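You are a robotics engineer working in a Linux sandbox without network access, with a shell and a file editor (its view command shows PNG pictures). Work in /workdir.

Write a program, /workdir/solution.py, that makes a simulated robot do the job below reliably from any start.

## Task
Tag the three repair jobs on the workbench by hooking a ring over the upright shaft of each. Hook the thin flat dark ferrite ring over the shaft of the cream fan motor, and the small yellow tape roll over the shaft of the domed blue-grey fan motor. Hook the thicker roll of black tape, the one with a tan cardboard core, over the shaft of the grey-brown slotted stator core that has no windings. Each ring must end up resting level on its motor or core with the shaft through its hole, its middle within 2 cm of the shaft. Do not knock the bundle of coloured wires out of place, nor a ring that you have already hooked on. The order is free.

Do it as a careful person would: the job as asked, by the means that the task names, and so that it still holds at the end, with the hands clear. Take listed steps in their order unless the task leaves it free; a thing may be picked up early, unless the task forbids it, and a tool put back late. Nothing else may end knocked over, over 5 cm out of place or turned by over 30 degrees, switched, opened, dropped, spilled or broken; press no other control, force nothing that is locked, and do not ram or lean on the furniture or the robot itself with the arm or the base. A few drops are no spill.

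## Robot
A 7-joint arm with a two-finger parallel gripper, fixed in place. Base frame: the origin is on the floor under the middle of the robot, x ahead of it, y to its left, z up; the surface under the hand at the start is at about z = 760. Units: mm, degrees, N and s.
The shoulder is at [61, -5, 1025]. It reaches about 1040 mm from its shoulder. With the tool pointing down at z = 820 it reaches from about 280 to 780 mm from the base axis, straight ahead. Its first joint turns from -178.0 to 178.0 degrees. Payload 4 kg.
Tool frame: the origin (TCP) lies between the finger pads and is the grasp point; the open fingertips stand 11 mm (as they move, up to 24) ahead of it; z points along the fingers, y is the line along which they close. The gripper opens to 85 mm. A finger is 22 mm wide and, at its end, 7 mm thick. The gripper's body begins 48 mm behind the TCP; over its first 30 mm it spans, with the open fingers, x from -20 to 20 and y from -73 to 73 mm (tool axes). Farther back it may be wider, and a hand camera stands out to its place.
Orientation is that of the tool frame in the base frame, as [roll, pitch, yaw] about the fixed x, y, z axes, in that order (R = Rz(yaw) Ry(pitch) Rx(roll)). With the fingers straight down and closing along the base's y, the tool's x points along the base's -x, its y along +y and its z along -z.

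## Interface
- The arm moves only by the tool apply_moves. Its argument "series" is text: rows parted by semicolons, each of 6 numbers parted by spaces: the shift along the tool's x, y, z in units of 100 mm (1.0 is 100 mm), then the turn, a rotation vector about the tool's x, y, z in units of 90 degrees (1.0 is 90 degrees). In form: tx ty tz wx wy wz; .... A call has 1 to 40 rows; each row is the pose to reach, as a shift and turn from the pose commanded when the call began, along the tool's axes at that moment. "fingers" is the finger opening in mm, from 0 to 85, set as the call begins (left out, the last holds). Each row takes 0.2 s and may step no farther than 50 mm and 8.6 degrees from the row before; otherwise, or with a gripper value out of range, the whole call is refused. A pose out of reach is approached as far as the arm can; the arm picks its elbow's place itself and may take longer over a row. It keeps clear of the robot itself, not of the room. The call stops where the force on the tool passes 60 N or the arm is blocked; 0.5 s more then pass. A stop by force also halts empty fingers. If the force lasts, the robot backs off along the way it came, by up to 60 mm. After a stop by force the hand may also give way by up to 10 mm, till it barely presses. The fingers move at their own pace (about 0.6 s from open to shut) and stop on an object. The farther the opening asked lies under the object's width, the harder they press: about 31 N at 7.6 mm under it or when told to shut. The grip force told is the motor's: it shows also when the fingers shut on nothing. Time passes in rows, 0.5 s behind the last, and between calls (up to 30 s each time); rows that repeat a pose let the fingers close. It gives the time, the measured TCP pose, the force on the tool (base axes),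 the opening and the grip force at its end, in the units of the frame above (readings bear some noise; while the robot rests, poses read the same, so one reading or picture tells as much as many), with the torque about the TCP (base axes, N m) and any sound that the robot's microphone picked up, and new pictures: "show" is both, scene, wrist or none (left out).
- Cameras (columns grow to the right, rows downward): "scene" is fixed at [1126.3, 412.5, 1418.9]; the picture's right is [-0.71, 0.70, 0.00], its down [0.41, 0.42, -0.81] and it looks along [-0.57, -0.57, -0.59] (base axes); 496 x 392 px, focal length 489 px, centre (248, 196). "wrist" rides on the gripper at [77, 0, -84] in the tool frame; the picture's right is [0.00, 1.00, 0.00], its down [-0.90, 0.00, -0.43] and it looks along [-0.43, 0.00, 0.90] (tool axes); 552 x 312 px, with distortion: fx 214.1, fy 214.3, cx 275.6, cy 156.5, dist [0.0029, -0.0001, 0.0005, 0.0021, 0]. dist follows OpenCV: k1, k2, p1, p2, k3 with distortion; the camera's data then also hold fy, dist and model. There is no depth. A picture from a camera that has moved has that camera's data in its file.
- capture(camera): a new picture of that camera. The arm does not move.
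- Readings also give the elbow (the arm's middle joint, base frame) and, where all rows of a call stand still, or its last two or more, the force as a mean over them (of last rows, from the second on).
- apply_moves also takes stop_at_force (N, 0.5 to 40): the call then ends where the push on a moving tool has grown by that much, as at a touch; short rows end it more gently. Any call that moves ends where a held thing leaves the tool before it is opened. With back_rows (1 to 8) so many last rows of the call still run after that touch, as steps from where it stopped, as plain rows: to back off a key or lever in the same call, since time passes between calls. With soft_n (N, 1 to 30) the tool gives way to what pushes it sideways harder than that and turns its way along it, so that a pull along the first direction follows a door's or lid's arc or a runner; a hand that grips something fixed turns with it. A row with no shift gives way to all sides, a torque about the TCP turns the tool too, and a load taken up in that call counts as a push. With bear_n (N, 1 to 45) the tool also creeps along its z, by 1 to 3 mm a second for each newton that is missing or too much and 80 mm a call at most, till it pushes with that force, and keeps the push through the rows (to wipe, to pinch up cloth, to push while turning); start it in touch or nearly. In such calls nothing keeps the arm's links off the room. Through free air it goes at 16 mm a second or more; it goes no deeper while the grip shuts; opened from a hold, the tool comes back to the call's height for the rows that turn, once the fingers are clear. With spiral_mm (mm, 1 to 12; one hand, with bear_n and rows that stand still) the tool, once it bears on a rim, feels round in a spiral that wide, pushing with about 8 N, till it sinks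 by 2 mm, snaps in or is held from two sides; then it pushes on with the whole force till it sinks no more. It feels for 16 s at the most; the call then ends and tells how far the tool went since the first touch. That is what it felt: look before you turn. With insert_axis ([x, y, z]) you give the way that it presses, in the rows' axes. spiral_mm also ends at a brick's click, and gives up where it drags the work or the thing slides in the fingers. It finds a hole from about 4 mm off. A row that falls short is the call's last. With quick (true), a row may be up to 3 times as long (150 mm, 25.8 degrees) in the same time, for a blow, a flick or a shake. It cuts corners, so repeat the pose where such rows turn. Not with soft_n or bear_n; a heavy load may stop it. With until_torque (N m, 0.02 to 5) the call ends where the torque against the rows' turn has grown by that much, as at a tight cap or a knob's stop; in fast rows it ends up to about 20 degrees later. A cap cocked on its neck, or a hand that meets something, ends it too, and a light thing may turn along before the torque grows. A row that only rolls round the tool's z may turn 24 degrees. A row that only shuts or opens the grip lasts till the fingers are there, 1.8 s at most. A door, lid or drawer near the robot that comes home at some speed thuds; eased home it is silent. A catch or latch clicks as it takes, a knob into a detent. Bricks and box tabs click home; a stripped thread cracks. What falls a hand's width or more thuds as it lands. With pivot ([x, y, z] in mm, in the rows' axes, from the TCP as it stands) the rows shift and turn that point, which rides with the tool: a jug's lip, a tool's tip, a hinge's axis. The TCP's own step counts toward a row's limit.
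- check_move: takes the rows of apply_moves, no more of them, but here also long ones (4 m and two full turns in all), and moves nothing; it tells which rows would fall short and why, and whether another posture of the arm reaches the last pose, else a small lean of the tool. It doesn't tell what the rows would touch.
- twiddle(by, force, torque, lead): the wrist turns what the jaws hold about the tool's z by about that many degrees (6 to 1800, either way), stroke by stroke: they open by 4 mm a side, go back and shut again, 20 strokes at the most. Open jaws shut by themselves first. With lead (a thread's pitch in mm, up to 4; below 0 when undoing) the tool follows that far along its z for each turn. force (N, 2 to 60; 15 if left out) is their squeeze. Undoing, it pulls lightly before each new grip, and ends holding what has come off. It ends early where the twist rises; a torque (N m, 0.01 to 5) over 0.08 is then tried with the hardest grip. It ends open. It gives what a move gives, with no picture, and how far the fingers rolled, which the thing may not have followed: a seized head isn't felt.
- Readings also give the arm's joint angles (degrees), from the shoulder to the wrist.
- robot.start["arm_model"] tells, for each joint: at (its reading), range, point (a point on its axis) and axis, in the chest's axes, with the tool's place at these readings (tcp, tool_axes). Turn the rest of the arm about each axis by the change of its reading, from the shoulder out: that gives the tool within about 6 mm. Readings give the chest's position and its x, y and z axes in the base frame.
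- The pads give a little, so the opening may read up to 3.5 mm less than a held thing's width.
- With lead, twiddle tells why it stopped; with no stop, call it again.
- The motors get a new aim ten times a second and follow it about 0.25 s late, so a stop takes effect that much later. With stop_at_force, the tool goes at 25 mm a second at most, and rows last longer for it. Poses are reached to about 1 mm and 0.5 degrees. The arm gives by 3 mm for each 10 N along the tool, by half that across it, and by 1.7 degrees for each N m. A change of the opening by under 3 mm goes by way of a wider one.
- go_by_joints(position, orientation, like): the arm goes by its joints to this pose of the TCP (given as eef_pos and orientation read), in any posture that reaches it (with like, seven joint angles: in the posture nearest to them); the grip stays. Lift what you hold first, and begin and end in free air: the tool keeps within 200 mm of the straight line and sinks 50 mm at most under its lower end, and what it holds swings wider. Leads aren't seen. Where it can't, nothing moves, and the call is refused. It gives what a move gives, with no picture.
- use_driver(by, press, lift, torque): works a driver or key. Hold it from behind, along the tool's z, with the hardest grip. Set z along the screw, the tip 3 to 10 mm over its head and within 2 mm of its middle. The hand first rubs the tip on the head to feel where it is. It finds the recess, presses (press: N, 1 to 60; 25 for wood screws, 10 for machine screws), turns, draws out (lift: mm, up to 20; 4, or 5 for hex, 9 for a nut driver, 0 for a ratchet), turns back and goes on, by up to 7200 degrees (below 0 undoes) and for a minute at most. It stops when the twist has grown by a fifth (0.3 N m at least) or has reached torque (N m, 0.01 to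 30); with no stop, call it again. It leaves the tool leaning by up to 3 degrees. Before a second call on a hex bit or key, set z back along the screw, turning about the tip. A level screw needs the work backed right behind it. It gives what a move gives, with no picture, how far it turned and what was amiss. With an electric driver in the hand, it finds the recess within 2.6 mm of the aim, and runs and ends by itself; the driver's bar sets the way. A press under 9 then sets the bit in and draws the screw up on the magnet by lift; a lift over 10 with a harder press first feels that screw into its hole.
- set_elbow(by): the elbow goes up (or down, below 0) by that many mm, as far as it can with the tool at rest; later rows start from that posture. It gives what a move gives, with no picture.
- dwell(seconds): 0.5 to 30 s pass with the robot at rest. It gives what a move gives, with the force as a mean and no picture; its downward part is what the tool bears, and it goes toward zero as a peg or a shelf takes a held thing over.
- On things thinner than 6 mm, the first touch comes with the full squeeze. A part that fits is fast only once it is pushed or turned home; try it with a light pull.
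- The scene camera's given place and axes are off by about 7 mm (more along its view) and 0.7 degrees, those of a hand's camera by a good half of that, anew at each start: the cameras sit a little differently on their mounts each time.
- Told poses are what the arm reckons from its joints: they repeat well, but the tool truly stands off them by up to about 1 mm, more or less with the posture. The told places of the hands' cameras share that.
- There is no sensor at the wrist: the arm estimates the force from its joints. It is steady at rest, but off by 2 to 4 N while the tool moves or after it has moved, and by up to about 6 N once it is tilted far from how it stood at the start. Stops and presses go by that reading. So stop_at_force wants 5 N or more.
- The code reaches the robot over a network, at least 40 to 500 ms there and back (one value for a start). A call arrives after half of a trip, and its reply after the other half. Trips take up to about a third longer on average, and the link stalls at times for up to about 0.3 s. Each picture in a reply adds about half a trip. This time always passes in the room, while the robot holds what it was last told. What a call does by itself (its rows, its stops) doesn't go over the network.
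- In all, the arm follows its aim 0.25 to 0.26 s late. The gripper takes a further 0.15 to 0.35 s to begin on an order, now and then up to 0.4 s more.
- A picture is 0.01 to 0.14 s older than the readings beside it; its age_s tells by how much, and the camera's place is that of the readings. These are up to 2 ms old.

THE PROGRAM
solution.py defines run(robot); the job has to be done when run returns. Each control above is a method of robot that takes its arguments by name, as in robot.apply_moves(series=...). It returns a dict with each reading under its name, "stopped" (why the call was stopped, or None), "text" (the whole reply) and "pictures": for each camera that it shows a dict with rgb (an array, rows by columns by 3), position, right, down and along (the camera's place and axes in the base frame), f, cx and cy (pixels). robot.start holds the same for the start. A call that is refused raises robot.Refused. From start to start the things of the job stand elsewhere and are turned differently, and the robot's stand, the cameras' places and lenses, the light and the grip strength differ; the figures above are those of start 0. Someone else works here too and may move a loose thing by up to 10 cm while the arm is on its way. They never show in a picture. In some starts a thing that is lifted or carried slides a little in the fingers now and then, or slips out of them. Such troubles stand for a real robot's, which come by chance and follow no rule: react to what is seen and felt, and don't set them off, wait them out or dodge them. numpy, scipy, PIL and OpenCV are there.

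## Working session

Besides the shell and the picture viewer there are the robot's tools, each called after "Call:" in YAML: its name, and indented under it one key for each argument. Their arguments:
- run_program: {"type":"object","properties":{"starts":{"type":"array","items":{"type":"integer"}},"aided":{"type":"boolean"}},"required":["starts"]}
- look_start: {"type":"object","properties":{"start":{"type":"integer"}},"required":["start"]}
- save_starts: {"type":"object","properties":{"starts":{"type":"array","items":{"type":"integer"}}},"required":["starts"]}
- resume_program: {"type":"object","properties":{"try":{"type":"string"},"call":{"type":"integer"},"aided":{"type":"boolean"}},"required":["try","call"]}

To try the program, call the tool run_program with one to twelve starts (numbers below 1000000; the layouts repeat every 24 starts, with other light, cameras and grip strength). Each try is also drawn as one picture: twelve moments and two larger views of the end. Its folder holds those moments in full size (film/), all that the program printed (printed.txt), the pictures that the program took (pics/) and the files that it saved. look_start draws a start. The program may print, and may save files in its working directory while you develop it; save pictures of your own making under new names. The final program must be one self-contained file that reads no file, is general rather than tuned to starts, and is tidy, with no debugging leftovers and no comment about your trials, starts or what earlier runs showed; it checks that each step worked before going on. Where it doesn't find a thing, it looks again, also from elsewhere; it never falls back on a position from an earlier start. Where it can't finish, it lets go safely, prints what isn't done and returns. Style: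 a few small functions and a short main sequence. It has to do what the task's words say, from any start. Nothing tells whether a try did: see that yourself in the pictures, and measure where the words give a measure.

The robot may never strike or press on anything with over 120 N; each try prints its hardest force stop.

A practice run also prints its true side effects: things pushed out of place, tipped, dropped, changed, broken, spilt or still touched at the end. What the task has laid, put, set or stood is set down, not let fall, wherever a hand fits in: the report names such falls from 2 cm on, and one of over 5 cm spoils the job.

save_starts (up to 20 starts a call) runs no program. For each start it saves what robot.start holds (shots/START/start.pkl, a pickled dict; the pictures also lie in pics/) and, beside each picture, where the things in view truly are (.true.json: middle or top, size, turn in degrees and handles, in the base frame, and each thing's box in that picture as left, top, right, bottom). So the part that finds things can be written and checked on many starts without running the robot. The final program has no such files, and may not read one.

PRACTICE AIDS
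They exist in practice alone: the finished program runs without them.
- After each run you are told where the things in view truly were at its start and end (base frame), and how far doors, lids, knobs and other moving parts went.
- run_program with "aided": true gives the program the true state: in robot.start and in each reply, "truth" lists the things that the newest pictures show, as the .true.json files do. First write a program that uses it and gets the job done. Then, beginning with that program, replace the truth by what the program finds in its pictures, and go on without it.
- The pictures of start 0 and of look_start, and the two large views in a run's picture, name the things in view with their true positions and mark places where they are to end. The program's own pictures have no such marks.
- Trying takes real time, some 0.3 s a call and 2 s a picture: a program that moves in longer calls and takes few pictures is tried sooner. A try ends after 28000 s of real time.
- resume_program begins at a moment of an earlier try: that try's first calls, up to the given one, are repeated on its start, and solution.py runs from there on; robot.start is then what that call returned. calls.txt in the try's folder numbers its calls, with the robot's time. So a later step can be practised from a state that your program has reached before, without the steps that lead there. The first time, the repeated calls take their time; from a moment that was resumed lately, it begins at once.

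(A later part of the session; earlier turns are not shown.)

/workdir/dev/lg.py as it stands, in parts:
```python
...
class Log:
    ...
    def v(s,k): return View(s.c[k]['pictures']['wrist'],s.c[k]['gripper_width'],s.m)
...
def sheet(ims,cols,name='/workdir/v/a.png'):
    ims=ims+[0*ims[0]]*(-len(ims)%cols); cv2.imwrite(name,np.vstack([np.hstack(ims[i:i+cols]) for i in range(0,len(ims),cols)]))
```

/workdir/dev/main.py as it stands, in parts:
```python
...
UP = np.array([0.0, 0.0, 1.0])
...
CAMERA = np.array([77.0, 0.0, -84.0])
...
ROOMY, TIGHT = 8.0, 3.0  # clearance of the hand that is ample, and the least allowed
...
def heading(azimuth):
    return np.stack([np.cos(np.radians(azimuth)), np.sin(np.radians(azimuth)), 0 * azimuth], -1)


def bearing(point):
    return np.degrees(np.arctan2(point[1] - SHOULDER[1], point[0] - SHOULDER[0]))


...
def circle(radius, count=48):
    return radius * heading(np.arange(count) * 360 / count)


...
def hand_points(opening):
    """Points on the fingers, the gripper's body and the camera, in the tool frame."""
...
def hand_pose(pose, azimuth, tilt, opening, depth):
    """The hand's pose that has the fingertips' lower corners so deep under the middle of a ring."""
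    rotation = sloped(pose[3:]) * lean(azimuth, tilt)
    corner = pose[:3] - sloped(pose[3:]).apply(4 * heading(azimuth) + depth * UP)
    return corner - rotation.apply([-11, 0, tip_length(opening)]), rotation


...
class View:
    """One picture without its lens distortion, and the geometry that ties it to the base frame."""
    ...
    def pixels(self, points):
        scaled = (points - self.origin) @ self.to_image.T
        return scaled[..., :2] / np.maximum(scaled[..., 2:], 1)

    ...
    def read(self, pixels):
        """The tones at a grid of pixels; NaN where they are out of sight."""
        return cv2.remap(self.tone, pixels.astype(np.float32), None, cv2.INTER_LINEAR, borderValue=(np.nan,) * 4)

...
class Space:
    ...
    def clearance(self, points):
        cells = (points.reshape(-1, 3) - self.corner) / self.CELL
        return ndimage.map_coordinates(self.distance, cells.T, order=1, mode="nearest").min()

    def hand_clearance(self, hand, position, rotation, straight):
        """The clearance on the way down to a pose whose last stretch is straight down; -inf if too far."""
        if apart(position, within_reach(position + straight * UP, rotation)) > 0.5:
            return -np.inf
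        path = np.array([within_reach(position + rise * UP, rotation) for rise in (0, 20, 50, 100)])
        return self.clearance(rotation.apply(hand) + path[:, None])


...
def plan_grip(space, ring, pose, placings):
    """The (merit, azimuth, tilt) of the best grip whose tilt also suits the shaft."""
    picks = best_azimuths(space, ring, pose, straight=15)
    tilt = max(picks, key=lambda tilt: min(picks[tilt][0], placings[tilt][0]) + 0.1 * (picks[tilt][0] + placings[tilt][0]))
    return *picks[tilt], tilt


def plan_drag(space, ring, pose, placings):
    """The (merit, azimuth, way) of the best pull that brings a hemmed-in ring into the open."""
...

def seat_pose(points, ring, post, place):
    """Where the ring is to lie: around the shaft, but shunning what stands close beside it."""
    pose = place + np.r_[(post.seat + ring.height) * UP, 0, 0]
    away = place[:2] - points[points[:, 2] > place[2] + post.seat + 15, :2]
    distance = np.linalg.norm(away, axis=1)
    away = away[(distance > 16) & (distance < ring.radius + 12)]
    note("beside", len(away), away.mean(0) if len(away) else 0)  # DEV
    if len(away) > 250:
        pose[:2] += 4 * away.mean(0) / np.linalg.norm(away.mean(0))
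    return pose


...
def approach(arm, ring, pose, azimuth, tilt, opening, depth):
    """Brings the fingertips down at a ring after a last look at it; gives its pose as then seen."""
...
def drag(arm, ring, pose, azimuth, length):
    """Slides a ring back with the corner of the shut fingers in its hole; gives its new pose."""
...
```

```bash
cd /workdir; cat dev/build.sh dev/debug.py dev/lg.py dev/n.sh dev/t6.py dev/data.py; cat solution.py; ls runs runs/010_start0 runs/010_start0/pics
```

```text
#!/bin/sh
cd /workdir
if [ "$1" = final ]; then grep -v '# DEV$' dev/main.py > solution.py; else cat dev/main.py dev/debug.py > solution.py; fi
python3 -c "import ast;ast.parse(open('solution.py').read())" && wc -l solution.py


# ---- development only
import pickle as _pk, time as _time
_LOG = {"calls": [], "notes": []}
def _fmt(a):
    if isinstance(a, str): return a
    try: return np.array2string(np.array(a, float), precision=2, suppress_small=True, max_line_width=400).replace("\n", "")
    except Exception: return repr(a)
def note(*args, space=None):
    line = "#%d " % len(_LOG["calls"]) + " ".join(_fmt(a) for a in args)
    _LOG["notes"].append(line)
    if space is not None:
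        im = cv2.applyColorMap(np.clip((space.heights[::-1, ::-1] - 750) * 1.7, 0, 255).astype("u1"), cv2.COLORMAP_TURBO)
        cv2.imwrite("space_%03d.png" % len(_LOG["calls"]), cv2.resize(im, None, fx=2, fy=2, interpolation=0))
class _Proxy:
    def __init__(s, robot): s._r = robot; s._w = 85; s.start = robot.start; s.Refused = robot.Refused; _LOG["start"] = dict(robot.start)
    def __getattr__(s, name):
        def call(**kw):
            if sum(bool(c[2].get("pictures")) for c in _LOG["calls"]) > 150: raise RuntimeError("picture budget")
            rep = getattr(s._r, name)(**kw)
            _LOG["calls"].append((name, kw, dict(rep)))
            if "stop_at_force" in kw or rep["stopped"] or abs(rep["gripper_width"] - s._w) > 3 and rep["gripper_width"] < 84:
                note("   at", rep["eef_pos"], rep["orientation"], "F", rep["wrist_force"], "w", rep["gripper_width"], rep["grip_force"], str(rep["stopped"])[:90])
            s._w = rep["gripper_width"]
            return rep
        return call
_run = run
def run(robot):
    t = _time.process_time(); w = _time.time()
    try: _run(_Proxy(robot))
    finally:
        note("cpu", sum(bool(c[2].get("pictures")) for c in _LOG["calls"]), _time.time() - w, _time.process_time() - t)
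        _pk.dump(_LOG, open("log.pkl", "wb")); open("notes.txt", "w").write("\n".join(_LOG["notes"]) + "\n")
import sys,pickle; sys.path.insert(0,'/workdir/dev'); sys.path.insert(0,'/workdir')
from solution import *; import solution as S
np.set_printoptions(suppress=True,precision=2,linewidth=200)
class Log:
    def __init__(s,run):
        s.d=pickle.load(open(f'/workdir/runs/{run}/log.pkl','rb')); s.c=[None]+[c[2] for c in s.d['calls']]
        s.m=np.array([n for n in s.d['notes'] if ' mount ' in n][0].split('[')[1].strip(']').split(),float)
    def v(s,k): return View(s.c[k]['pictures']['wrist'],s.c[k]['gripper_width'],s.m)
    def vs(s,k,n): return [s.v(i) for i in range(k-n+1,k+1)]
    def crop(s,k,p,h=60,f=3):
        v=s.v(k); x,y=v.pixels(np.array(p[:3],float)); im=cv2.getRectSubPix(v.rgb[:,:,::-1].copy(),(2*h,2*h),(x,y)); im=cv2.resize(im,None,fx=f,fy=f,interpolation=cv2.INTER_CUBIC)
        return cv2.putText(im,str(k),(3,14),0,.5,(0,255,255))
def sheet(ims,cols,name='/workdir/v/a.png'):
    ims=ims+[0*ims[0]]*(-len(ims)%cols); cv2.imwrite(name,np.vstack([np.hstack(ims[i:i+cols]) for i in range(0,len(ims),cols)]))
#!/bin/sh
# compact notes
sed -E 's/stopped in row ([0-9]+): the force on the tool.*/FORCE\1/; s/ None$//; s/ +/ /g; s/\[ /[/g; s/ \]/]/g; s/ (fan motor|tape roll|ring|core)//' $1/notes.txt
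import sys,time; sys.path.insert(0,'dev'); sys.path.insert(0,'.')
from solution import *; import solution as S; from data import *
np.set_printoptions(suppress=True,precision=2,linewidth=200)
ims=[]
for s in S7:
    L=log(f'007_start{s}'); V=[View(l['pictures']['wrist'],l['gripper_width']) for l in L]
    m=calibrate(V[:7]); V=[View(l['pictures']['wrist'],l['gripper_width'],m) for l in L]; T=truth(s)
    c=np.array(T['grey fan motor']['centre']); t=time.time()
    places={sh:seek(V[:7],sh,c,350) for sh in (*JOBS,*JOBS.values())}
    for ring,W in ((FERRITE,V[7:12]),(YELLOW,V[12:])):
        pose=find(W,ring,places[ring],20,[places[ring][2]]); pose[3:]=0
        sp=Space(surface(W),ring,pose,places)
        pl={t:(9,0) for t in range(10,41,5)}
        print(s,ring.name[:3],pose[:3],' '.join('%d:%.1f@%.0f'%(t,*v) for t,v in best_azimuths(sp,ring,pose,15).items()), np.array(plan_drag(sp,ring,pose,pl)) if ring is FERRITE else '')
        ims.append(cv2.resize(cv2.applyColorMap(np.clip((sp.heights[::-1, ::-1] - 750) * 1.7, 0, 255).astype("u1"), cv2.COLORMAP_TURBO),None,fx=2,fy=2,interpolation=0))
cv2.imwrite('v/a.png',np.vstack([np.hstack(ims[i:i+4]) for i in range(0,16,4)]))
import pickle,json,glob,numpy as np
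def truth(s):
    t={}
    for k in (s%24,s%24+24):
      for f in glob.glob(f'/workdir/shots/{k}/pics/*.true.json'):
        for x in json.load(open(f))['things']: t[x['name']]=x
    return t
def log(run): return pickle.load(open(f'/workdir/runs/{run}/log.pkl','rb'))
S7=[1,2,3,4,5,13,14,23]
"""Hooks three rings over the shafts of two fan motors and a stator core."""
import itertools
from dataclasses import dataclass

import cv2
import numpy as np
from scipy import ndimage, signal
from scipy.optimize import least_squares
from scipy.spatial.transform import Rotation

UP = np.array([0.0, 0.0, 1.0])
BENCH, CLEAR = 762.0, 955.0  # heights of the work surface and of the TCP in transit
SHOULDER, REACH, WRIST = np.array([60.0, 0.0, 1025.0]), 725.0, 309.5
CAMERA = np.array([77.0, 0.0, -84.0])
CAMERA_AXES = Rotation.from_euler("YZ", [-25.5, 90], degrees=True).as_matrix()
PLAY, SQUEEZE = 10.0, 12.0  # finger opening over and under a ring's width
ROOMY, TIGHT = 8.0, 3.0  # clearance of the hand that is ample, and the least allowed
LEVEL = ((0, 0),)

# Places to look from: ahead of and beside the target, turn, tilt and height of the hand.
SURVEY = ((-40, 0, 0, 25, 1050), (-40, 110, -45, 25, 1020), (-150, 60, 20, 38, 1020), (-150, -60, -20, 38, 1020),
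          (-40, -110, 45, 25, 1020), (0, 0, 0, 5, 1000), (40, 0, 0, 25, 1000))
CLOSE_UP = tuple((ahead, side, 0, 25, 945) for ahead, side in ((-55, 0), (-55, 35), (-55, -35), (-90, 5), (-20, -5)))


@dataclass(frozen=True)
class Shape:
    """A round thing, placed by a pose: the middle of its top face and two slopes in degrees.

    Circles are (radius, rise over that face, depth of the dark wall under it: negative if it faces
    in). Bands are (radius, colour) on that face. Seat and shaft are rises over it, too.
    """
    name: str
    height: float
    circles: tuple
    bands: tuple
    seat: float = 0
    shaft: float = 0
    slots: float = 0

    @property
    def radius(self):
        return self.circles[0][0]


# Colours are logarithms: green against the picture's mean, red over green, green over blue.
DARK, TAN, OCHRE = (-0.3, 0.01, 0.02), (0.1, 0.10, 0.17), (0.1, 0.16, 0.32)
IVORY, SLATE, BROWN = (0.45, 0.10, 0.23), (0.1, -0.07, 0.02), (-0.1, 0.13, 0.13)
FERRITE = Shape("ferrite ring", 8, ((31.5, 0, 8), (13.4, 0, -8)), ((18.5, DARK), (26, DARK)))
YELLOW = Shape("yellow tape roll", 30, ((21.5, 0, 0), (16.6, 0, 0)), ((19, OCHRE),))
BLACK = Shape("black tape roll", 19, ((31, 0, 19), (20.4, 0, 0), (17.2, 0, 0)), ((26, DARK), (18.8, TAN)))
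CREAM = Shape("cream fan motor", 54, ((78, 0, 0), (47, 22, 0)), ((70, IVORY), (45, IVORY)), seat=48, shaft=81)
GREY = Shape("blue-grey fan motor", 54, ((83, 0, 0), (66, 3, 0), (51, 19, 0)), ((74, SLATE), (45, SLATE)),
             seat=40, shaft=80)
STATOR = Shape("stator core", 86, ((50, 0, 0),), ((33, BROWN), (47.5, BROWN)), shaft=43, slots=43)
JOBS = {FERRITE: CREAM, YELLOW: GREY, BLACK: STATOR}


class Setback(Exception):
    """A step did not work."""


# ---------------------------------------------------------------- geometry

def heading(azimuth):
    return np.stack([np.cos(np.radians(azimuth)), np.sin(np.radians(azimuth)), 0 * azimuth], -1)


def bearing(point):
    return np.degrees(np.arctan2(point[1] - SHOULDER[1], point[0] - SHOULDER[0]))


def apart(a, b):
    return np.hypot(a[0] - b[0], a[1] - b[1])


def circle(radius, count=48):
    return radius * heading(np.arange(count) * 360 / count)


def sloped(slopes):
    return Rotation.from_rotvec([*slopes, 0], degrees=True)


def lean(azimuth, tilt):
    """Fingers down and tilted toward the azimuth, with the camera on that side."""
    return Rotation.from_euler("xyz", [180, -tilt, azimuth], degrees=True)


def within_reach(position, rotation):
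    """The position, drawn in toward the robot as far as the arm's length demands."""
    wrist = position - rotation.apply([0, 0, WRIST]) - SHOULDER
    excess = np.hypot(*wrist[:2]) - np.sqrt(REACH ** 2 - wrist[2] ** 2)
    return position - max(excess, 0) * heading(bearing(wrist + SHOULDER))


def tip_length(opening):
    """How far the fingertips stand ahead of the TCP: they advance as they shut."""
    return np.sqrt(57.15 ** 2 - (opening / 2 - 5) ** 2) - 32.1


def finger_sections(opening):
    """Cross sections (z, half width in x, inner y, outer y) of one finger, from its tip back."""
    tip, y = tip_length(opening), opening / 2
    return np.array([(tip, 11, y, y + 7), (tip - 5, 11, y, y + 7), (tip - 7, 11, y, y + 14),
                     (tip - 34, 11, y, y + 25), (tip - 38, 19, y, y + 27),
                     (tip - 47, 19, y - 6, y + 31), (-85, 19, 5, 68)])


def hand_points(opening):
    """Points on the fingers, the gripper's body and the camera, in the tool frame."""
    sections = finger_sections(opening)
    sections = np.vstack([np.linspace(a, b, int((a[0] - b[0]) / 5) + 2) for a, b in zip(sections, sections[1:])])
    fingers = [(x, side * y, z) for z, half, inner, outer in sections for side in (-1, 1)
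               for x in np.linspace(-half, half, 4) for y in np.linspace(inner, outer, 3)]
    body = [circle(39 if z > -140 else 50, 24) + z * UP for z in range(-80, -200, -12)]
    camera = [CAMERA + (x, y, 5) for x in (-30, -15, 0, 15) for y in range(-50, 51, 10)]
    return np.vstack([fingers, *body, camera])


def hand_pose(pose, azimuth, tilt, opening, depth):
    """The hand's pose that has the fingertips' lower corners so deep under the middle of a ring."""
    rotation = sloped(pose[3:]) * lean(azimuth, tilt)
    corner = pose[:3] - sloped(pose[3:]).apply(4 * heading(azimuth) + depth * UP)
    return corner - rotation.apply([-11, 0, tip_length(opening)]), rotation


# ---------------------------------------------------------------- pictures

class View:
    """One picture without its lens distortion, and the geometry that ties it to the base frame."""

    def __init__(self, picture, opening=None, mount=np.zeros(6)):
        self.position = np.array(picture["position"])
        self.told = np.column_stack([picture["right"], picture["down"], picture["along"]])
        self.lens = np.array([[picture["f"], 0, picture["cx"] - 0.5],
                              [0, picture.get("fy", picture["f"]), picture["cy"] - 0.5], [0, 0, 1]])
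        maps = cv2.initUndistortRectifyMap(self.lens, np.array(picture.get("dist", np.zeros(5)), float), None,
                                           self.lens, picture["rgb"].shape[1::-1], cv2.CV_32FC1)
        self.rgb = cv2.remap(picture["rgb"], *maps, cv2.INTER_CUBIC, borderMode=cv2.BORDER_REPLICATE)
        self.correct(mount)
        self.tone = cv2.GaussianBlur(np.log(self.rgb.astype(np.float32) + 20), (0, 0), 0.7)
        if opening is not None:
            self.hide_fingers(opening)
        self.tone -= np.nanmean(self.tone)

    def correct(self, mount):
        """Applies the camera's shift (mm) and turn (degrees) on its mount."""
        self.origin = self.position + self.told @ mount[:3]
        self.to_image = self.lens @ (self.told @ Rotation.from_rotvec(mount[3:], degrees=True).as_matrix()).T
        self.to_ray = np.linalg.inv(self.to_image)

    def pixels(self, points):
        scaled = (points - self.origin) @ self.to_image.T
        return scaled[..., :2] / np.maximum(scaled[..., 2:], 1)

    def rays(self, pixels):
        return pixels @ self.to_ray[:, :2].T + self.to_ray[:, 2]

    def read(self, pixels):
        """The tones at a grid of pixels; NaN where they are out of sight."""
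        return cv2.remap(self.tone, pixels.astype(np.float32), None, cv2.INTER_LINEAR, borderValue=(np.nan,) * 4)

    def warp(self, to_ray, size):
        """The tones on a grid whose (column, row, 1) the matrix turns into rays from this camera."""
        return cv2.warpPerspective(self.tone, self.to_image @ to_ray, size, borderValue=(np.nan,) * 4,
                                   flags=cv2.INTER_LINEAR | cv2.WARP_INVERSE_MAP)

    def hide(self, points):
        """Blanks out what the hull of these points covers."""
        mask = np.zeros(self.tone.shape[:2], np.uint8)
        cv2.fillConvexPoly(mask, cv2.convexHull(self.pixels(points).round().astype(np.int32)), 1)
        self.tone[cv2.dilate(mask, np.ones((5, 5))) > 0] = np.nan

    def hide_fingers(self, opening):
        sections = finger_sections(opening)
        for side, pair in itertools.product((-1, 1), zip(sections, sections[1:])):
            corners = np.array([(x, side * y, z) for z, half, *ys in pair for x in (-half, half) for y in ys])
            self.hide(self.position + (corners - CAMERA) @ CAMERA_AXES @ self.told.T)


def calibrate(views):
    """The hand camera's error on its mount, from features that several views share."""
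    sift, features, pairs = cv2.SIFT_create(contrastThreshold=0.02, enable_precise_upscale=True), [], []
    for view in views:
        grey = cv2.cvtColor(view.rgb, cv2.COLOR_RGB2GRAY)
        keys, codes = sift.detectAndCompute(grey, np.isfinite(view.tone[..., 0]).astype(np.uint8))
        if len(keys) > 8:
            features.append((view, np.array([key.pt for key in keys]), codes))
    for (a, at_a, codes_a), (b, at_b, codes_b) in itertools.combinations(features, 2):
        links = np.array([(best.queryIdx, best.trainIdx) for best, other in
                          cv2.BFMatcher().knnMatch(codes_a, codes_b, k=2) if best.distance < 0.7 * other.distance])
        if len(links) > 8 and np.linalg.norm(a.origin - b.origin) > 25:
            pairs.append((a, b, at_a[links[:, 0]], at_b[links[:, 1]]))

    def misses(mount):
        for view in views:
            view.correct(mount)
        out = [mount[:3] / 8, mount[3:] / 0.8]
        for a, b, at_a, at_b in pairs:
            normal, ray = np.cross(b.origin - a.origin, a.rays(at_a)), b.rays(at_b)
            out.append((normal * ray).sum(1) / np.linalg.norm(normal @ b.to_ray[:, :2], axis=1))
        return np.concatenate(out)

    mount = least_squares(misses, np.zeros(6), loss="cauchy", f_scale=0.5).x
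    misses(mount)
    return mount


# ---------------------------------------------------------------- finding round things

def grain(image):
    """The direction of edges, as complex numbers of twice the angle."""
    dy, dx = np.gradient(image, axis=(0, 1))
    return ((dx + 1j * dy) ** 2).sum(-1) * (1 / ((dx * dx + dy * dy).sum(-1) + 0.008))


def colour_match(image, colour):
    red, green, blue = np.moveaxis(image, -1, 0)
    return np.exp(-0.5 * (((green - colour[0]) / 0.5) ** 2 + ((red - green - colour[1]) / 0.09) ** 2
< truncated lines 301-524 >
...e as directly as the arm's reach allows; tells whether it was not stopped."""
        back = self.rotation.inv()
        shift = position - self.position
        turn = np.zeros(3) if rotation is None else (back * rotation).as_rotvec(degrees=True)
        count = min(int(max(np.linalg.norm(shift) / step, np.linalg.norm(turn) / 6)) + 1, 40 - hold)
        rows = []
        for share in np.minimum(np.arange(1, count + hold + 1) / count, 1):
            turned = self.rotation * Rotation.from_rotvec(share * turn, degrees=True)
            goal = within_reach(self.position + share * shift, turned)
            rows.append(" ".join(f"{n:.5f}" for n in (*back.apply(goal - self.position) / 100, *share * turn / 90)))
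        try:
            self.update(self.robot.apply_moves(series="; ".join(rows), **options))
        except self.robot.Refused as refusal:
            raise Setback(refusal) from refusal
        return not self.reply["stopped"]

    def move(self, position, rotation=None, **options):
        if not self.glide(position, rotation, **options):
            raise Setback(self.reply["stopped"])

    def lower(self, position, rotation, step):
        """Feels its way down to a pose, and gives the height that is left where it meets something."""
        self.glide(position, rotation, step=step, stop_at_force=6)
        return self.position[2] - position[2]

    def rise(self, height=CLEAR):
        if self.position[2] < height - 20:
            self.move(np.r_[self.position[:2], height], step=20)

    def travel(self, position, rotation, height=CLEAR, **options):
        """Goes up, and across to the spot over a position."""
        self.rise(height)
        self.move(within_reach(np.r_[position[:2], height], rotation), rotation, step=30, **options)

    def set_fingers(self, opening):
        self.move(self.position, hold=4, fingers=opening)

    def holds(self, ring):
        return abs(self.reply["gripper_width"] - 2 * ring.radius + 1) < 4 and self.reply["grip_force"] > 8

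    def look(self, position, rotation, **options):
        self.move(within_reach(position, rotation), rotation, step=30, hold=2, show="wrist", **options)
        return View(self.reply["pictures"]["wrist"], self.reply["gripper_width"],
                    np.zeros(6) if self.mount is None else self.mount)

    def look_around(self, point, spots):
        self.rise()
        azimuth = bearing(point)
        return [self.look(np.r_[point[:2], height] + ahead * heading(azimuth) + side * heading(azimuth + 90),
                          lean(azimuth + turn, tilt), fingers=85) for ahead, side, turn, tilt, height in spots]


# ---------------------------------------------------------------- knowing where things are

class Bench:
    """Where the motors, the core and the rings were last seen."""

    def __init__(self, arm):
        self.arm, self.places = arm, {}
        scene = View(arm.reply["pictures"]["scene"])
        aim = scene.origin + scene.told[:, 2] * (BENCH - scene.origin[2]) / scene.told[2, 2]
        self.middle = np.median([likeness([scene], post, np.r_[aim[:2], BENCH + post.height, 0, 0], 600, 3.0)[1][:3]
                                 for post in JOBS.values()], 0)

    def survey(self, wanted):
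        """Looks over the bench from above, and farther afield until the wanted thing is found."""
        for ahead, side in ((-30, 0), (-60, 220), (-60, -220), (-220, 0)):
            centre = self.middle + ahead * heading(bearing(self.middle)) + side * heading(bearing(self.middle) + 90)
            views = self.arm.look_around(centre, SURVEY)
            if self.arm.mount is None:
                self.arm.mount = calibrate(views)
                note("mount", self.arm.mount)  # DEV
            for shape in (*JOBS, *JOBS.values()):
                if shape not in self.places and (pose := seek(views, shape, centre, 350)) is not None:
                    self.places[shape] = pose
            if wanted in self.places:
                return
        raise Setback(f"the {wanted.name} is nowhere to be seen")

    def inspect(self, shape, spots=CLOSE_UP):
        """Measures a thing's pose from right above it, following it if it has moved; gives the views."""
        for _ in range(4):
            if shape not in self.places:
                self.survey(shape)
            last = self.places.pop(shape)
            views = self.arm.look_around(last, spots)
            pose = find(views, shape, last, 20, [last[2]], [last[3:]])
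            pose = seek(views, shape, last, 150) if pose is None else pose
            if pose is not None:
                self.places[shape] = pose
                if apart(pose, last) < 25:
                    return views
        raise Setback(f"the {shape.name} could not be measured")

    def is_hooked(self, ring):
        """Whether the ring is seen to rest level on its seat, around the shaft."""
        post = JOBS[ring]
        if {ring, post} <= self.places.keys() and apart(self.places[ring], self.places[post]) > 60:
            return False
        views, place = self.inspect(post, CLOSE_UP[1:3]), self.places[post]
        top = place[2] + post.seat + ring.height
        pose = find(views, ring, place, 20, [top - 4, top + 4])
        if pose is None:
            return False
        self.places[ring] = pose
        return apart(pose, place) < 12 and abs(pose[2] - top) < 8 and np.hypot(*pose[3:]) < 12


# ---------------------------------------------------------------- handling the rings

def approach(arm, ring, pose, azimuth, tilt, opening, depth):
    """Brings the fingertips down at a ring after a last look at it; gives its pose as then seen."""
    position, rotation = hand_pose(pose, azimuth, tilt, opening, depth)
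    arm.travel(position, rotation, fingers=2 * ring.radius + PLAY)
    above = within_reach(position + 70 * UP, rotation)
    seen = find([arm.look(above, rotation)], ring, pose, 10, [pose[2]], [pose[3:]])
    if seen is None or apart(seen, pose) > 5:
        raise Setback(f"the {ring.name} has moved")
    pose = np.r_[seen[:2], pose[2:]]
    position, rotation = hand_pose(pose, azimuth, tilt, opening, depth)
    arm.set_fingers(opening)
    if arm.lower(position + 10 * UP, rotation, step=5) > 5 or arm.lower(position, rotation, step=1.5) > 7:
        raise Setback(f"the fingers met something over the {ring.name}")
    return pose


def drag(arm, ring, pose, azimuth, length):
    """Slides a ring back with the corner of the shut fingers in its hole; gives its new pose."""
    approach(arm, ring, pose, azimuth, 30, 0, 4.5)
    way = -length * heading(azimuth)
    arm.glide(arm.position + way - 4 * heading(azimuth), step=4, stop_at_force=8)
    arm.move(arm.position + 3 * heading(azimuth) + 15 * UP)
    return pose + np.r_[way, 0, 0]


def pick(arm, ring, pose, azimuth, tilt):
    """Takes a ring by its outside, a thin one after touching its support; gives it in the tool frame."""
    width = 2 * ring.radius
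    pose = approach(arm, ring, pose, azimuth, tilt, width + PLAY, ring.height + 3 if ring.height < 12 else grip_depth(ring) + 1)
    advance = arm.rotation.apply([0, 0, tip_length(width) - tip_length(width + PLAY)])
    arm.move(arm.position - advance + 0.8 * UP)
    arm.set_fingers(width - SQUEEZE)
    if not arm.holds(ring):
        raise Setback(f"the fingers missed the {ring.name}")
    return arm.rotation.inv().apply(pose[:3] - arm.position) * [1, 0, 1]


def sight(arm, view, ring, held, post, place):
    """From one picture: the held ring's place in the tool frame, and how far the post is off its place."""
    guess = arm.position + arm.rotation.apply(held)
    pose = find([view], ring, guess, 16, guess[2] + np.array([-8, -3, 2]))
    if pose is None or np.hypot(*pose[3:]) > 16:
        raise Setback(f"the {ring.name} has slipped in the fingers")
    view.hide(pose[:3] + np.vstack([circle(ring.radius + 1), circle(ring.radius + 1) - ring.height * UP]))
    share, seen = refine([view], post, place)
    note("sight", share, seen)  # DEV
    if share < 0.5 or apart(seen, place) > 5:
        raise Setback(f"the {post.name} has moved")
    return arm.rotation.inv().apply(pose[:3] - arm.position), np.r_[(seen - place)[:2], 0]


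def feel_down(arm, ring, position, rotation):
    """Lowers the held ring to its seat, trying a little to the side wherever it catches."""
    for nudge in (np.zeros(3), *circle(1.5, 4), *circle(3, 6)):
        arm.move(np.r_[(position + nudge)[:2], arm.position[2] + 4], rotation)
        left = arm.lower(position + nudge - 8 * UP, rotation, step=2.5) - 8
        note("left", left, nudge)  # DEV
        if not arm.holds(ring):
            raise Setback(f"the {ring.name} has slipped from the fingers")
        if left < 7:
            return
    raise Setback(f"the {ring.name} does not go down over the shaft")


def put_on_shaft(arm, ring, held, post, place, seat, rotation):
    """Carries the ring over the shaft, takes aim and sets it on its seat."""
    hover = np.r_[seat[:2], place[2] + post.shaft + ring.height + 12] - rotation.apply(held)
    arm.travel(hover, rotation, height=hover[2] + 20)
    held, error = sight(arm, arm.look(hover, rotation), ring, held, post, place)
    feel_down(arm, ring, seat[:3] + error - rotation.apply(held), rotation)


def let_go(arm, ring):
    arm.set_fingers(2 * ring.radius + PLAY)
    arm.rise()


def put_back(arm, position, rotation):
    """Sets the held ring down where it was taken."""
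    arm.travel(position, rotation, height=CLEAR + 15)
    arm.move(position + 40 * UP, rotation, step=20)
    arm.lower(position - 3 * UP, rotation, step=2.5)


def make_room(arm, bench, ring, placings, post_points):
    """Finds a grip on the ring with room for the hand, pulling the ring into the open if need be."""
    for _ in range(3):
        points, pose = np.vstack([surface(bench.inspect(ring)), post_points]), bench.places[ring]
        if np.hypot(*pose[3:]) < 10:
            pose[3:] = 0
        space = Space(points, ring, pose, bench.places)
        merit, azimuth, tilt = plan_grip(space, ring, pose, placings)
        note("grip", merit, azimuth, tilt, placings[tilt], space=space)  # DEV
        if merit < ROOMY - 3 and pose[2] - ring.height < BENCH + 5:
            better, *pull = plan_drag(space, ring, pose, placings)
            note("drag", better, pull)  # DEV
            if better > merit + 2:
                bench.places[ring] = drag(arm, ring, pose, *pull)
                continue
        if merit > 0:
            return pose, azimuth, tilt
    raise Setback(f"there is no room to take the {ring.name}")


def hook(arm, bench, ring):
    """Takes one ring and sets it over its shaft."""
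    post = JOBS[ring]
    points, place = surface(bench.inspect(post)), bench.places[post]
    seat = seat_pose(points, ring, post, place)
    space = Space(points, ring, seat, bench.places)
    placings = best_azimuths(space, ring, seat, straight=post.shaft - post.seat + 10)
    note("placings", [(t, *v) for t, v in placings.items()], space=space)  # DEV
    pose, azimuth, tilt = make_room(arm, bench, ring, placings, points[apart(points.T, place) < post.radius - 10])
    held = pick(arm, ring, pose, azimuth, tilt)
    taken_at = arm.position, arm.rotation
    try:
        put_on_shaft(arm, ring, held, post, place, seat, lean(placings[tilt][1], tilt))
    except Setback:
        if arm.holds(ring):
            put_back(arm, *taken_at)
        raise
    finally:
        bench.places[ring] = np.r_[arm.position + arm.rotation.apply(held), 0, 0]
        let_go(arm, ring)


def attempt(step, *arguments):
    """The step's result, or False after a setback."""
    try:
        return step(*arguments)
    except Setback as setback:
        print(f"Setback: {setback}")
        return False


def run(robot):
    arm = Arm(robot)
    bench = Bench(arm)
    arm.face(bench.middle)
    undone = list(JOBS)
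    for _ in range(3):
        for ring in undone:
            for _ in range(4):
                attempt(hook, arm, bench, ring)
                if attempt(bench.is_hooked, ring):
                    break
        undone = [ring for ring in reversed(JOBS) if not attempt(bench.is_hooked, ring)]
        if not undone:
            break
    arm.glide(np.r_[arm.position[:2], CLEAR + 100])
    for ring in undone:
        print(f"Not done: the {ring.name} is not on the {JOBS[ring].name}.")

def run(robot):
    arm = Arm(robot)
    arm.face(np.array([700, 60, 0]))
    for az, tilt in ((-45, 0), (-90, 10), (-135, 0), (-45, 0), (45, 30)):
        arm.move(np.array([700, 20, 1060.]), lean(az, tilt), show="scene", hold=3, fingers=40)


# ---- development only
import pickle as _pk, time as _time
_LOG = {"calls": [], "notes": []}
def _fmt(a):
    if isinstance(a, str): return a
    try: return np.array2string(np.array(a, float), precision=2, suppress_small=True, max_line_width=400).replace("\n", "")
    except Exception: return repr(a)
def note(*args, space=None):
    line = "#%d " % len(_LOG["calls"]) + " ".join(_fmt(a) for a in args)
    _LOG["notes"].append(line)
    if space is not None:
        im = cv2.applyColorMap(np.clip((space.heights[::-1, ::-1] - 750) * 1.7, 0, 255).astype("u1"), cv2.COLORMAP_TURBO)
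        cv2.imwrite("space_%03d.png" % len(_LOG["calls"]), cv2.resize(im, None, fx=2, fy=2, interpolation=0))
class _Proxy:
    def __init__(s, robot): s._r = robot; s._w = 85; s.start = robot.start; s.Refused = robot.Refused; _LOG["start"] = dict(robot.start)
    def __getattr__(s, name):
        def call(**kw):
            if sum(bool(c[2].get("pictures")) for c in _LOG["calls"]) > 150: raise RuntimeError("picture budget")
            rep = getattr(s._r, name)(**kw)
            _LOG["calls"].append((name, kw, dict(rep)))
            if "stop_at_force" in kw or rep["stopped"] or abs(rep["gripper_width"] - s._w) > 3 and rep["gripper_width"] < 84:
                note("   at", rep["eef_pos"], rep["orientation"], "F", rep["wrist_force"], "w", rep["gripper_width"], rep["grip_force"], str(rep["stopped"])[:90])
            s._w = rep["gripper_width"]
            return rep
        return call
_run = run
def run(robot):
    t = _time.process_time(); w = _time.time()
    try: _run(_Proxy(robot))
    finally:
        note("cpu", sum(bool(c[2].get("pictures")) for c in _LOG["calls"]), _time.time() - w, _time.process_time() - t)
        _pk.dump(_LOG, open("log.pkl", "wb")); open("notes.txt", "w").write("\n".join(_LOG["notes"]) + "\n")
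runs:
003_start14
004_start0
005_start0
006_start14
007_start1
007_start13
007_start14
007_start2
007_start23
007_start3
007_start4
007_start5
008_start0
008_start23
009_start1
009_start14
009_start23
009_start5
010_start0

runs/010_start0:
calls.txt
film
film.png
log.pkl
notes.txt
pics
printed.txt
solution.py

runs/010_start0/pics:
000_scene.json
000_scene.png
000_wrist.json
000_wrist.png
003_scene.json
003_scene.png
004_scene.json
004_scene.png
005_scene.json
005_scene.png
006_scene.json
006_scene.png
007_scene.json
007_scene.png
```

```bash
cd /workdir; sed -n 298,400p dev/main.py
```

```text
def seek(views, shape, near, span):
    """Looks for the shape on the bench, and for a ring also on top of or leaning on other things."""
    top = BENCH + shape.height
    pose = find(views, shape, near, span, [top] if shape.shaft else [top, top + 9])
    if pose is None and not shape.shaft:
        pose = find(views, shape, near, span, np.arange(top, 915, 9), LEVEL + tuple(circle(24, 6)[:, :2]))
    return pose


# ---------------------------------------------------------------- free space

def smooth_costs(costs, tone):
    """Adds to each pixel's cost for each height those of its neighbours; jumps are cheap at edges."""
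    total = np.zeros_like(costs)
    for axis, way in itertools.product((0, 1), (1, -1)):
        lines, sums, tones = (np.moveaxis(array, axis, 0)[::way] for array in (costs, total, tone))
        jumps = 0.1 + 1.2 * np.exp(-abs(np.diff(tones, axis=0, prepend=tones[:1])).sum(2, keepdims=True) / 0.15)
        path = lines[0]
        for line, line_sum, jump in zip(lines, sums, jumps):
            path = path - path.min(1, keepdims=True)
            path = line + np.minimum(np.minimum(path, cv2.erode(path, np.ones((1, 3))) + 0.03), jump)
            line_sum += path
    return total


def surface(views):
    """The points that the first view shows, by stereo with the others."""
    (first, *others), levels = views, np.arange(BENCH - 5, BENCH + 145, 2.5)
    size = first.tone.shape[1::-1]

    def cost(view, level):
        parallax = np.eye(3) + np.outer(first.origin - view.origin, UP) / (level - first.origin[2])
        gap = view.warp(parallax @ first.to_ray, size) - first.tone
        gap -= cv2.blur(np.clip(np.nan_to_num(gap), -0.08, 0.08), (25, 25))
        return cv2.blur(np.minimum(np.nan_to_num(abs(gap) @ np.ones(3, np.float32), nan=0.15), 0.2), (3, 3))

    costs = np.stack([np.sort([cost(view, level) for view in others], 0)[:-1].mean(0) for level in levels], -1)
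    costs[..., levels > BENCH + 4] += 0.01
    best = cv2.filterSpeckles(smooth_costs(costs, np.nan_to_num(first.tone)).argmin(2).astype(np.int16), 0, 80, 2)[0]
    rays = first.rays(np.indices(size).T)
    points = first.origin + rays * ((levels[best] - first.origin[2]) / rays[..., 2])[..., None]
    witnesses = sum(np.isfinite(view.read(view.pixels(points))[..., 0]) for view in others)
    return points[(witnesses > 2) & np.isfinite(first.tone[..., 0])]


class Space:
    """The room around a ring that lies, or is to lie, at a pose."""
    CELL, SIZE = 2.0, (180, 180, 110)

    def __init__(self, points, ring, pose, places):
        self.corner = np.r_[pose[:2] - self.CELL * self.SIZE[0] / 2, BENCH]
        cells = ((points - self.corner)[:, :2] / self.CELL).round().astype(int)
        inside = ((cells >= 0) & (cells < self.SIZE[:2])).all(1)
        heights, grid = np.zeros(self.SIZE[:2]), np.indices(self.SIZE[:2]) * self.CELL + self.corner[:2, None, None]
        np.maximum.at(heights, tuple(cells[inside].T), points[inside, 2])
        heights = ndimage.grey_opening(ndimage.grey_closing(heights, 3), 2)
        heights[apart(grid, pose) < ring.radius + 2 + ring.height / 4] = 0
        for post in places.keys() & JOBS.values():
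            for radius, rise, _ in (*post.circles, (8, post.shaft, 0)):
                heights = np.maximum(heights, (apart(grid, places[post]) < radius) * (places[post][2] + rise))
        heights[heights < pose[2] - ring.height + 7] = 0
        free = heights[..., None] < BENCH + np.arange(self.SIZE[2]) * self.CELL
        self.heights = heights  # DEV
        self.distance = ndimage.distance_transform_edt(free, self.CELL) - self.CELL / 2

    def clearance(self, points):
        cells = (points.reshape(-1, 3) - self.corner) / self.CELL
        return ndimage.map_coordinates(self.distance, cells.T, order=1, mode="nearest").min()

    def hand_clearance(self, hand, position, rotation, straight):
        """The clearance on the way down to a pose whose last stretch is straight down; -inf if too far."""
        if apart(position, within_reach(position + straight * UP, rotation)) > 0.5:
            return -np.inf
        path = np.array([within_reach(position + rise * UP, rotation) for rise in (0, 20, 50, 100)])
        return self.clearance(rotation.apply(hand) + path[:, None])


def grip_depth(ring):
    return min(ring.height - 1, 12)


def best_azimuths(space, ring, pose, straight):
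    """For each tilt of the hand, the (merit, azimuth) with which it best comes down around the ring."""
    hand, best = hand_points(2 * ring.radius + PLAY), {}
    for tilt, turn in itertools.product(range(10, 41, 5), range(-100, 101, 5)):
        azimuth = bearing(pose) + turn
        room = space.hand_clearance(hand, *hand_pose(pose, azimuth, tilt, 2 * ring.radius, grip_depth(ring)), straight)
        merit = min(room, ROOMY) + 0.1 * min(room, 2 * ROOMY) - abs(turn) / 100 - abs(tilt - 15) / 20
        best[tilt] = max(best.get(tilt, (-np.inf, 0)), (merit, azimuth))
    return best


def plan_grip(space, ring, pose, placings):
    """The (merit, azimuth, tilt) of the best grip whose tilt also suits the shaft."""
    picks = best_azimuths(space, ring, pose, straight=15)
    tilt = max(picks, key=lambda tilt: min(picks[tilt][0], placings[tilt][0]) + 0.1 * (picks[tilt][0] + placings[tilt][0]))
    return *picks[tilt], tilt


def plan_drag(space, ring, pose, placings):
    """The (merit, azimuth, way) of the best pull that brings a hemmed-in ring into the open."""
    hand, options = hand_points(0), [(-np.inf, 0, 0)]
```

```bash
cd /workdir; cat > dev/t10.py <<'E'
import sys,pickle; sys.path.insert(0,'dev'); sys.path.insert(0,'.')
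from lg import *
d=pickle.load(open('runs/010_start0/log.pkl','rb')); C=[None]+[c[2] for c in d['calls']]
ims=[]
F=5
for k in range(2,7):
    c=C[k]; v=View(c['pictures']['scene']); R=Rotation.from_euler('xyz',c['orientation'],degrees=True); p=np.array(c['eef_pos'])
    cx,cy=v.pixels(p+R.apply([0,0,-80]))
    h=65
    im=cv2.resize(cv2.getRectSubPix(v.rgb[:,:,::-1].copy(),(2*h,2*h),(cx,cy)),None,fx=F,fy=F,interpolation=cv2.INTER_CUBIC)
    im=np.clip(255*(im/255.)**0.6,0,255).astype('u1')
    def px(q): return tuple(((v.pixels(p+R.apply(q))-(cx,cy)+h)*F).astype(int))
    for x in range(-80,101,20):
        for z in range(-180,21,20):
            cv2.circle(im,px([x,0,z]),2,(0,0,255) if x==0 or z==-100 or z==0 else (0,255,0),-1)
    ims.append(im)
sheet(ims[:4],2)
E
python3 dev/t10.py
```

```text
(no output)
```

View /workdir/v/a.png

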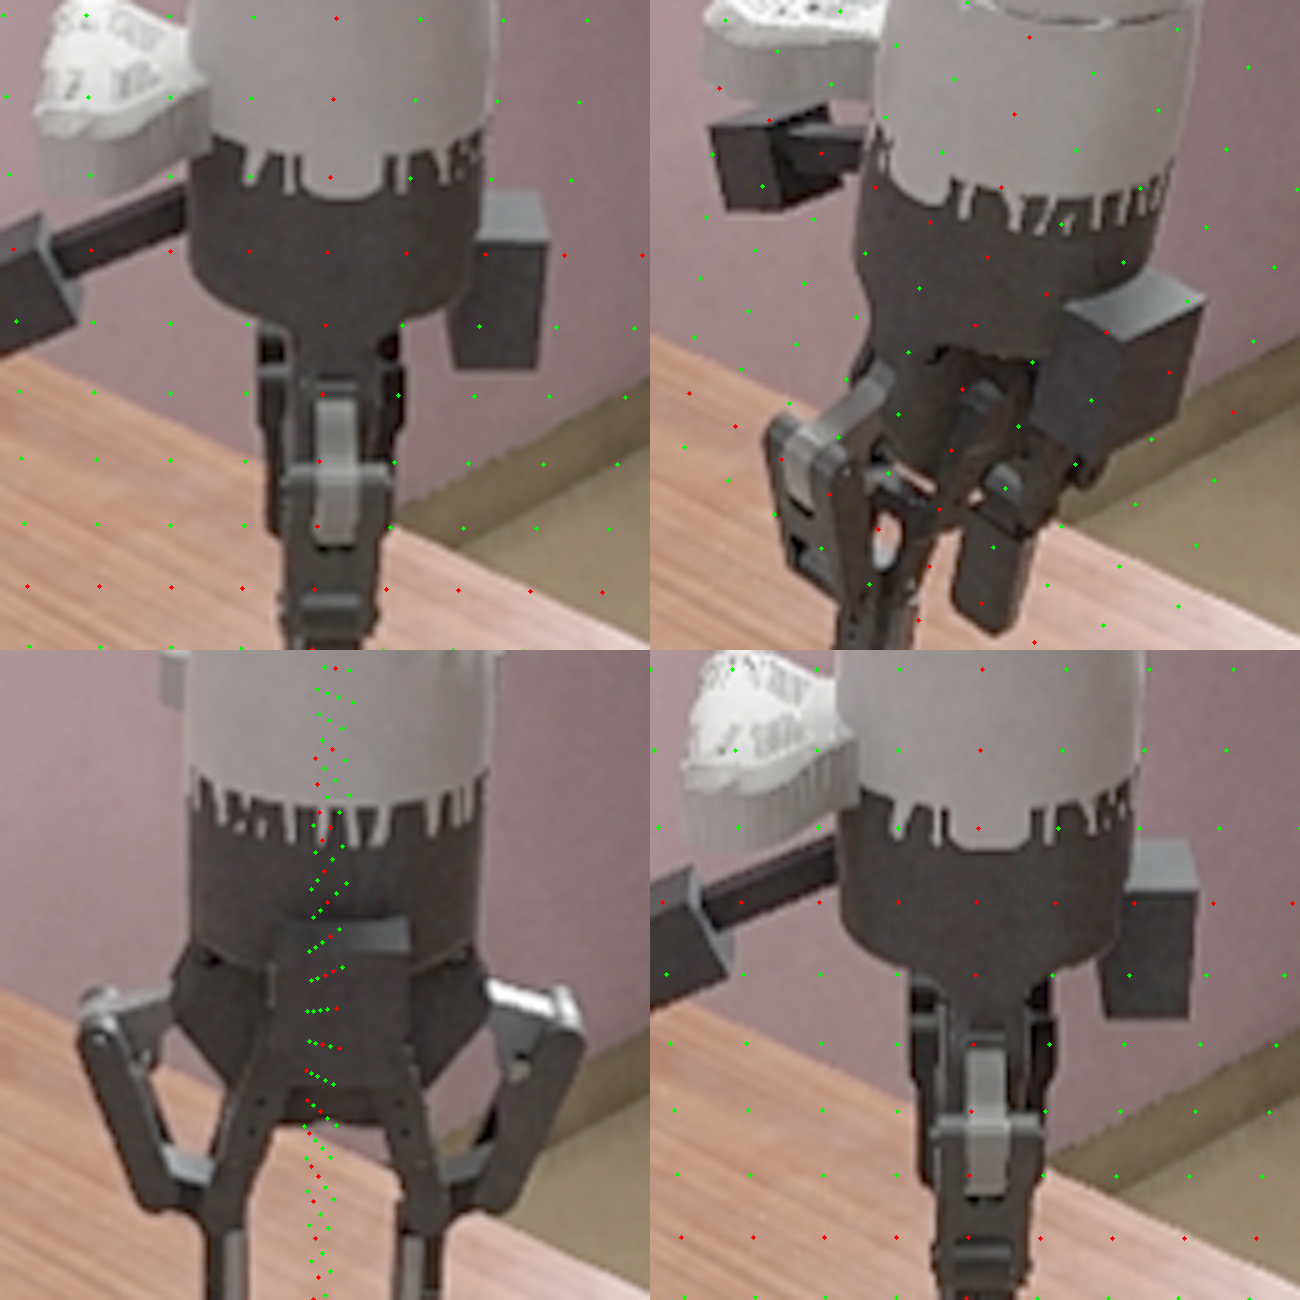

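```bash
cd /workdir; python3 - <<'E'
s=open('dev/main.py').read()
s=s.replace('''    camera = [CAMERA + (x, y, 5) for x in (-30, -15, 0, 15) for y in range(-50, 51, 10)]
    return np.vstack([fingers, *body, camera])
''','''    fittings = [list(itertools.product(*(np.linspace(a, b, (b - a) // 10 + 2) for a, b in box))) for box in FITTINGS]
    return np.vstack([fingers, *body, *fittings])
''')
s=s.replace('''PLAY, SQUEEZE =''','''FITTINGS = (((60, 96), (-17, 17), (-88, -70)), ((40, 78), (-48, 48), (-135, -120)),
            ((-55, -28), (-18, 18), (-112, -72)))  # boxes on the hand: their spans in the tool's x, y and z
PLAY, SQUEEZE =''')
s=s.replace("Points on the fingers, the gripper's body and the camera, in the tool frame.","Points on the fingers, the gripper's body and its fittings, in the tool frame.")
old=s[s.index("def plan_drag"):s.index("def seat_pose")]
new='''def plan_drag(space, ring, pose, placings):
    """The (merit, azimuth, tilt, length) of the best pull that brings a hemmed-in ring into the open."""
    hand, options = hand_points(0), [(-np.inf, 0, 0, 0)]
    for azimuth, length in itertools.product(bearing(pose) + np.arange(-50, 51, 10), (35, 50, 65)):
        path = -np.linspace(0, length, 6)[:, None] * heading(azimuth)
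        room, tilt = max((min(space.hand_clearance(hand, position + shift, rotation, 15) for shift in path), tilt)
                         for tilt in (20, 25, 30) for position, rotation in [hand_pose(pose, azimuth, tilt, 0, 4.5)])
        room = min(room, space.clearance(pose[:3] - 3 * UP + circle(ring.radius) + path[1:, None]) + TIGHT)
        if room > TIGHT:
            merit = plan_grip(space, ring, pose + np.r_[path[-1], 0, 0], placings)[0]
            options.append((min(merit, room) + 0.1 * (merit + min(room, 2 * ROOMY)), azimuth, tilt, length))
    return max(options)


'''
s=s.replace(old,new)
s=s.replace("def drag(arm, ring, pose, azimuth, length):","def drag(arm, ring, pose, azimuth, tilt, length):").replace("approach(arm, ring, pose, azimuth, 30, 0, 4.5)","approach(arm, ring, pose, azimuth, tilt, 0, 4.5)")
open('dev/main.py','w').write(s)
E
sh dev/build.sh; time python3 dev/t6.py; sh dev/n.sh runs/009_start14 | grep -E 'grip|drag|placings'; sh dev/n.sh runs/009_start23 | grep -E 'grip|drag|placings'
```

```text
741 solution.py
1 fer [ 755.72 -109.56  772.23] 10:4.2@-64 15:8.2@-64 20:7.4@-64 25:6.0@-69 30:5.2@-79 35:5.6@-79 40:-0.2@-79 [  7.82 -18.95  20.    35.  ]
1 yel [ 860.63 -164.35  803.31] 10:-inf@88 15:-inf@88 20:7.5@-2 25:6.3@8 30:5.1@8 35:-0.3@8 40:-2.4@-12 
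2 fer [ 753.57 -110.36  771.38] 10:6.6@-74 15:7.0@-74 20:5.8@-74 25:6.1@-79 30:5.5@-84 35:5.7@-89 40:0.7@-84 [  7.78 -19.04  20.    35.  ]
2 yel [ 858.59 -165.11  802.4 ] 10:-inf@88 15:-inf@88 20:2.9@-7 25:3.4@3 30:2.3@8 35:-2.1@-2 40:-2.4@-12 
3 fer [754.3  290.18 769.96] 10:-1.4@23 15:-1.1@23 20:-1.4@23 25:-1.6@23 30:-1.9@23 35:-2.1@23 40:-2.4@23 [  8.93 -17.32  20.    35.  ]
3 yel [859.04 235.89 800.87] 10:-inf@116 15:-inf@116 20:-inf@116 25:6.9@6 30:2.1@6 35:-1.4@1 40:-2.4@16 
4 fer [805.44  41.25 770.33] 10:-1.4@3 15:3.4@-62 20:5.7@-67 25:4.6@-67 30:3.3@-67 35:1.8@-67 40:-1.3@-67 [  7.47 -16.83  20.    35.  ]
4 yel [909.78 -13.75 802.62] 10:-inf@99 15:-inf@99 20:-inf@99 25:8.2@9 30:4.6@9 35:1.0@9 40:-2.4@-1 
5 fer [753.32 288.85 769.92] 10:-1.4@23 15:1.6@88 20:-1.4@23 25:-1.6@23 30:-1.9@23 35:-2.1@23 40:-2.4@23 [  8.17 -17.38  20.    35.  ]
5 yel [858.04 234.17 801.05] 10:-inf@116 15:-inf@116 20:-inf@116 25:6.2@6 30:2.0@11 35:-1.9@1 40:-2.4@16 
13 fer [754.65 240.27 770.7 ] 10:4.5@89 15:0.6@-56 20:-0.2@-56 25:-0.7@-56 30:-1.1@-56 35:-2.1@19 40:-2.4@19 [  7.7  -20.92  20.    35.  ]
13 yel [859.19 185.65 802.43] 10:-inf@113 15:-inf@113 20:8.7@3 25:6.9@3 30:5.2@8 35:-0.7@-2 40:-2.4@13 
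14 fer [ 289.97 -755.12  771.89] 10:-inf@27 15:-1.1@-73 20:-1.4@-73 25:-1.6@-73 30:-1.9@-73 35:-2.1@-73 40:-2.4@-73 [   7.31 -113.06   20.     35.  ]
14 yel [ 235.09 -859.98  803.39] 10:-inf@22 15:-inf@22 20:-inf@22 25:-inf@22 30:3.8@-83 35:-0.5@-83 40:-2.4@-78 
23 fer [754.47 341.3  768.59] 10:-inf@126 15:-1.1@26 20:-1.4@26 25:-1.6@26 30:-1.9@26 35:-2.1@26 40:-2.4@26 [  7.69 -13.83  20.    35.  ]
23 yel [858.78 286.49 802.16] 10:-inf@120 15:-inf@120 20:-inf@120 25:7.7@10 30:2.1@10 35:-0.5@60 40:-2.4@20 
#13 placings [[10. -inf 5.82] [15. -inf 5.82] [20. 9.35 -94.18] [25. 9.1 -94.18] [30. 8.85 -94.18] [35. 8.6 -94.18] [40. 8.35 -94.18]]
#18 grip -1.35 -73.04 20. [9.35 -94.18]
#18 drag 4.44 [-93.04 45.]
#31 grip 1.57 -7.09 20. [9.35 -94.18]
#31 drag -inf [0. 0.]
#52 placings [[10. -inf 18.55] [15. -1.1 -81.45] [20. 2.16 -126.45] [25. 4.62 -136.45] [30. 6.04 -141.45] [35. 7.26 -146.45] [40. 7.07 -146.45]]
#57 grip 8.1 -68.47 30. [6.04 -141.45]
#78 placings [[10. 9.3 -68.66] [15. 9.56 -63.66] [20. 9.35 -63.66] [25. 9.1 -63.66] [30. 8.85 -63.66] [35. 8.6 -63.66] [40. 8.35 -63.66]]
#83 grip 9.6 -78.92 15. [9.56 -63.66]
#13 placings [[10. 9.35 4.28] [15. 9.6 4.28] [20. 9.35 4.28] [25. 9.1 4.28] [30. 8.85 4.28] [35. 8.6 4.28] [40. 8.35 4.28]]
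#18 grip -1.1 26.13 15. [9.6 4.28]
#18 drag 6.54 [-3.87 45.]
#31 grip 8.9 97.53 15. [9.6 4.28]
#52 placings [[10. -1.35 17.94] [15. 0.85 -42.06] [20. 1.65 -37.06] [25. 3.97 -52.06] [30. 4.43 -52.06] [35. 6.46 -57.06] [40. 6.86 -57.06]]
#57 grip 7.42 19.64 35. [6.46 -57.06]
#78 placings [[10. 9.35 37.38] [15. 9.6 37.38] [20. 9.35 37.38] [25. 9.1 37.38] [30. 8.85 37.38] [35. 8.6 37.38] [40. 8.35 37.38]]
#83 grip 9.24 30.99 15. [9.6 37.38]
#96 placings [[10. 9.35 37.36] [15. 9.6 37.36] [20. 9.35 37.36] [25. 9.1 37.36] [30. 8.85 37.36] [35. 8.6 37.36] [40. 8.35 37.36]]
#106 grip 8.46 -63.17 15. [9.6 37.36]
real	1m41.684s
user	1m47.575s
sys	0m5.052s
```

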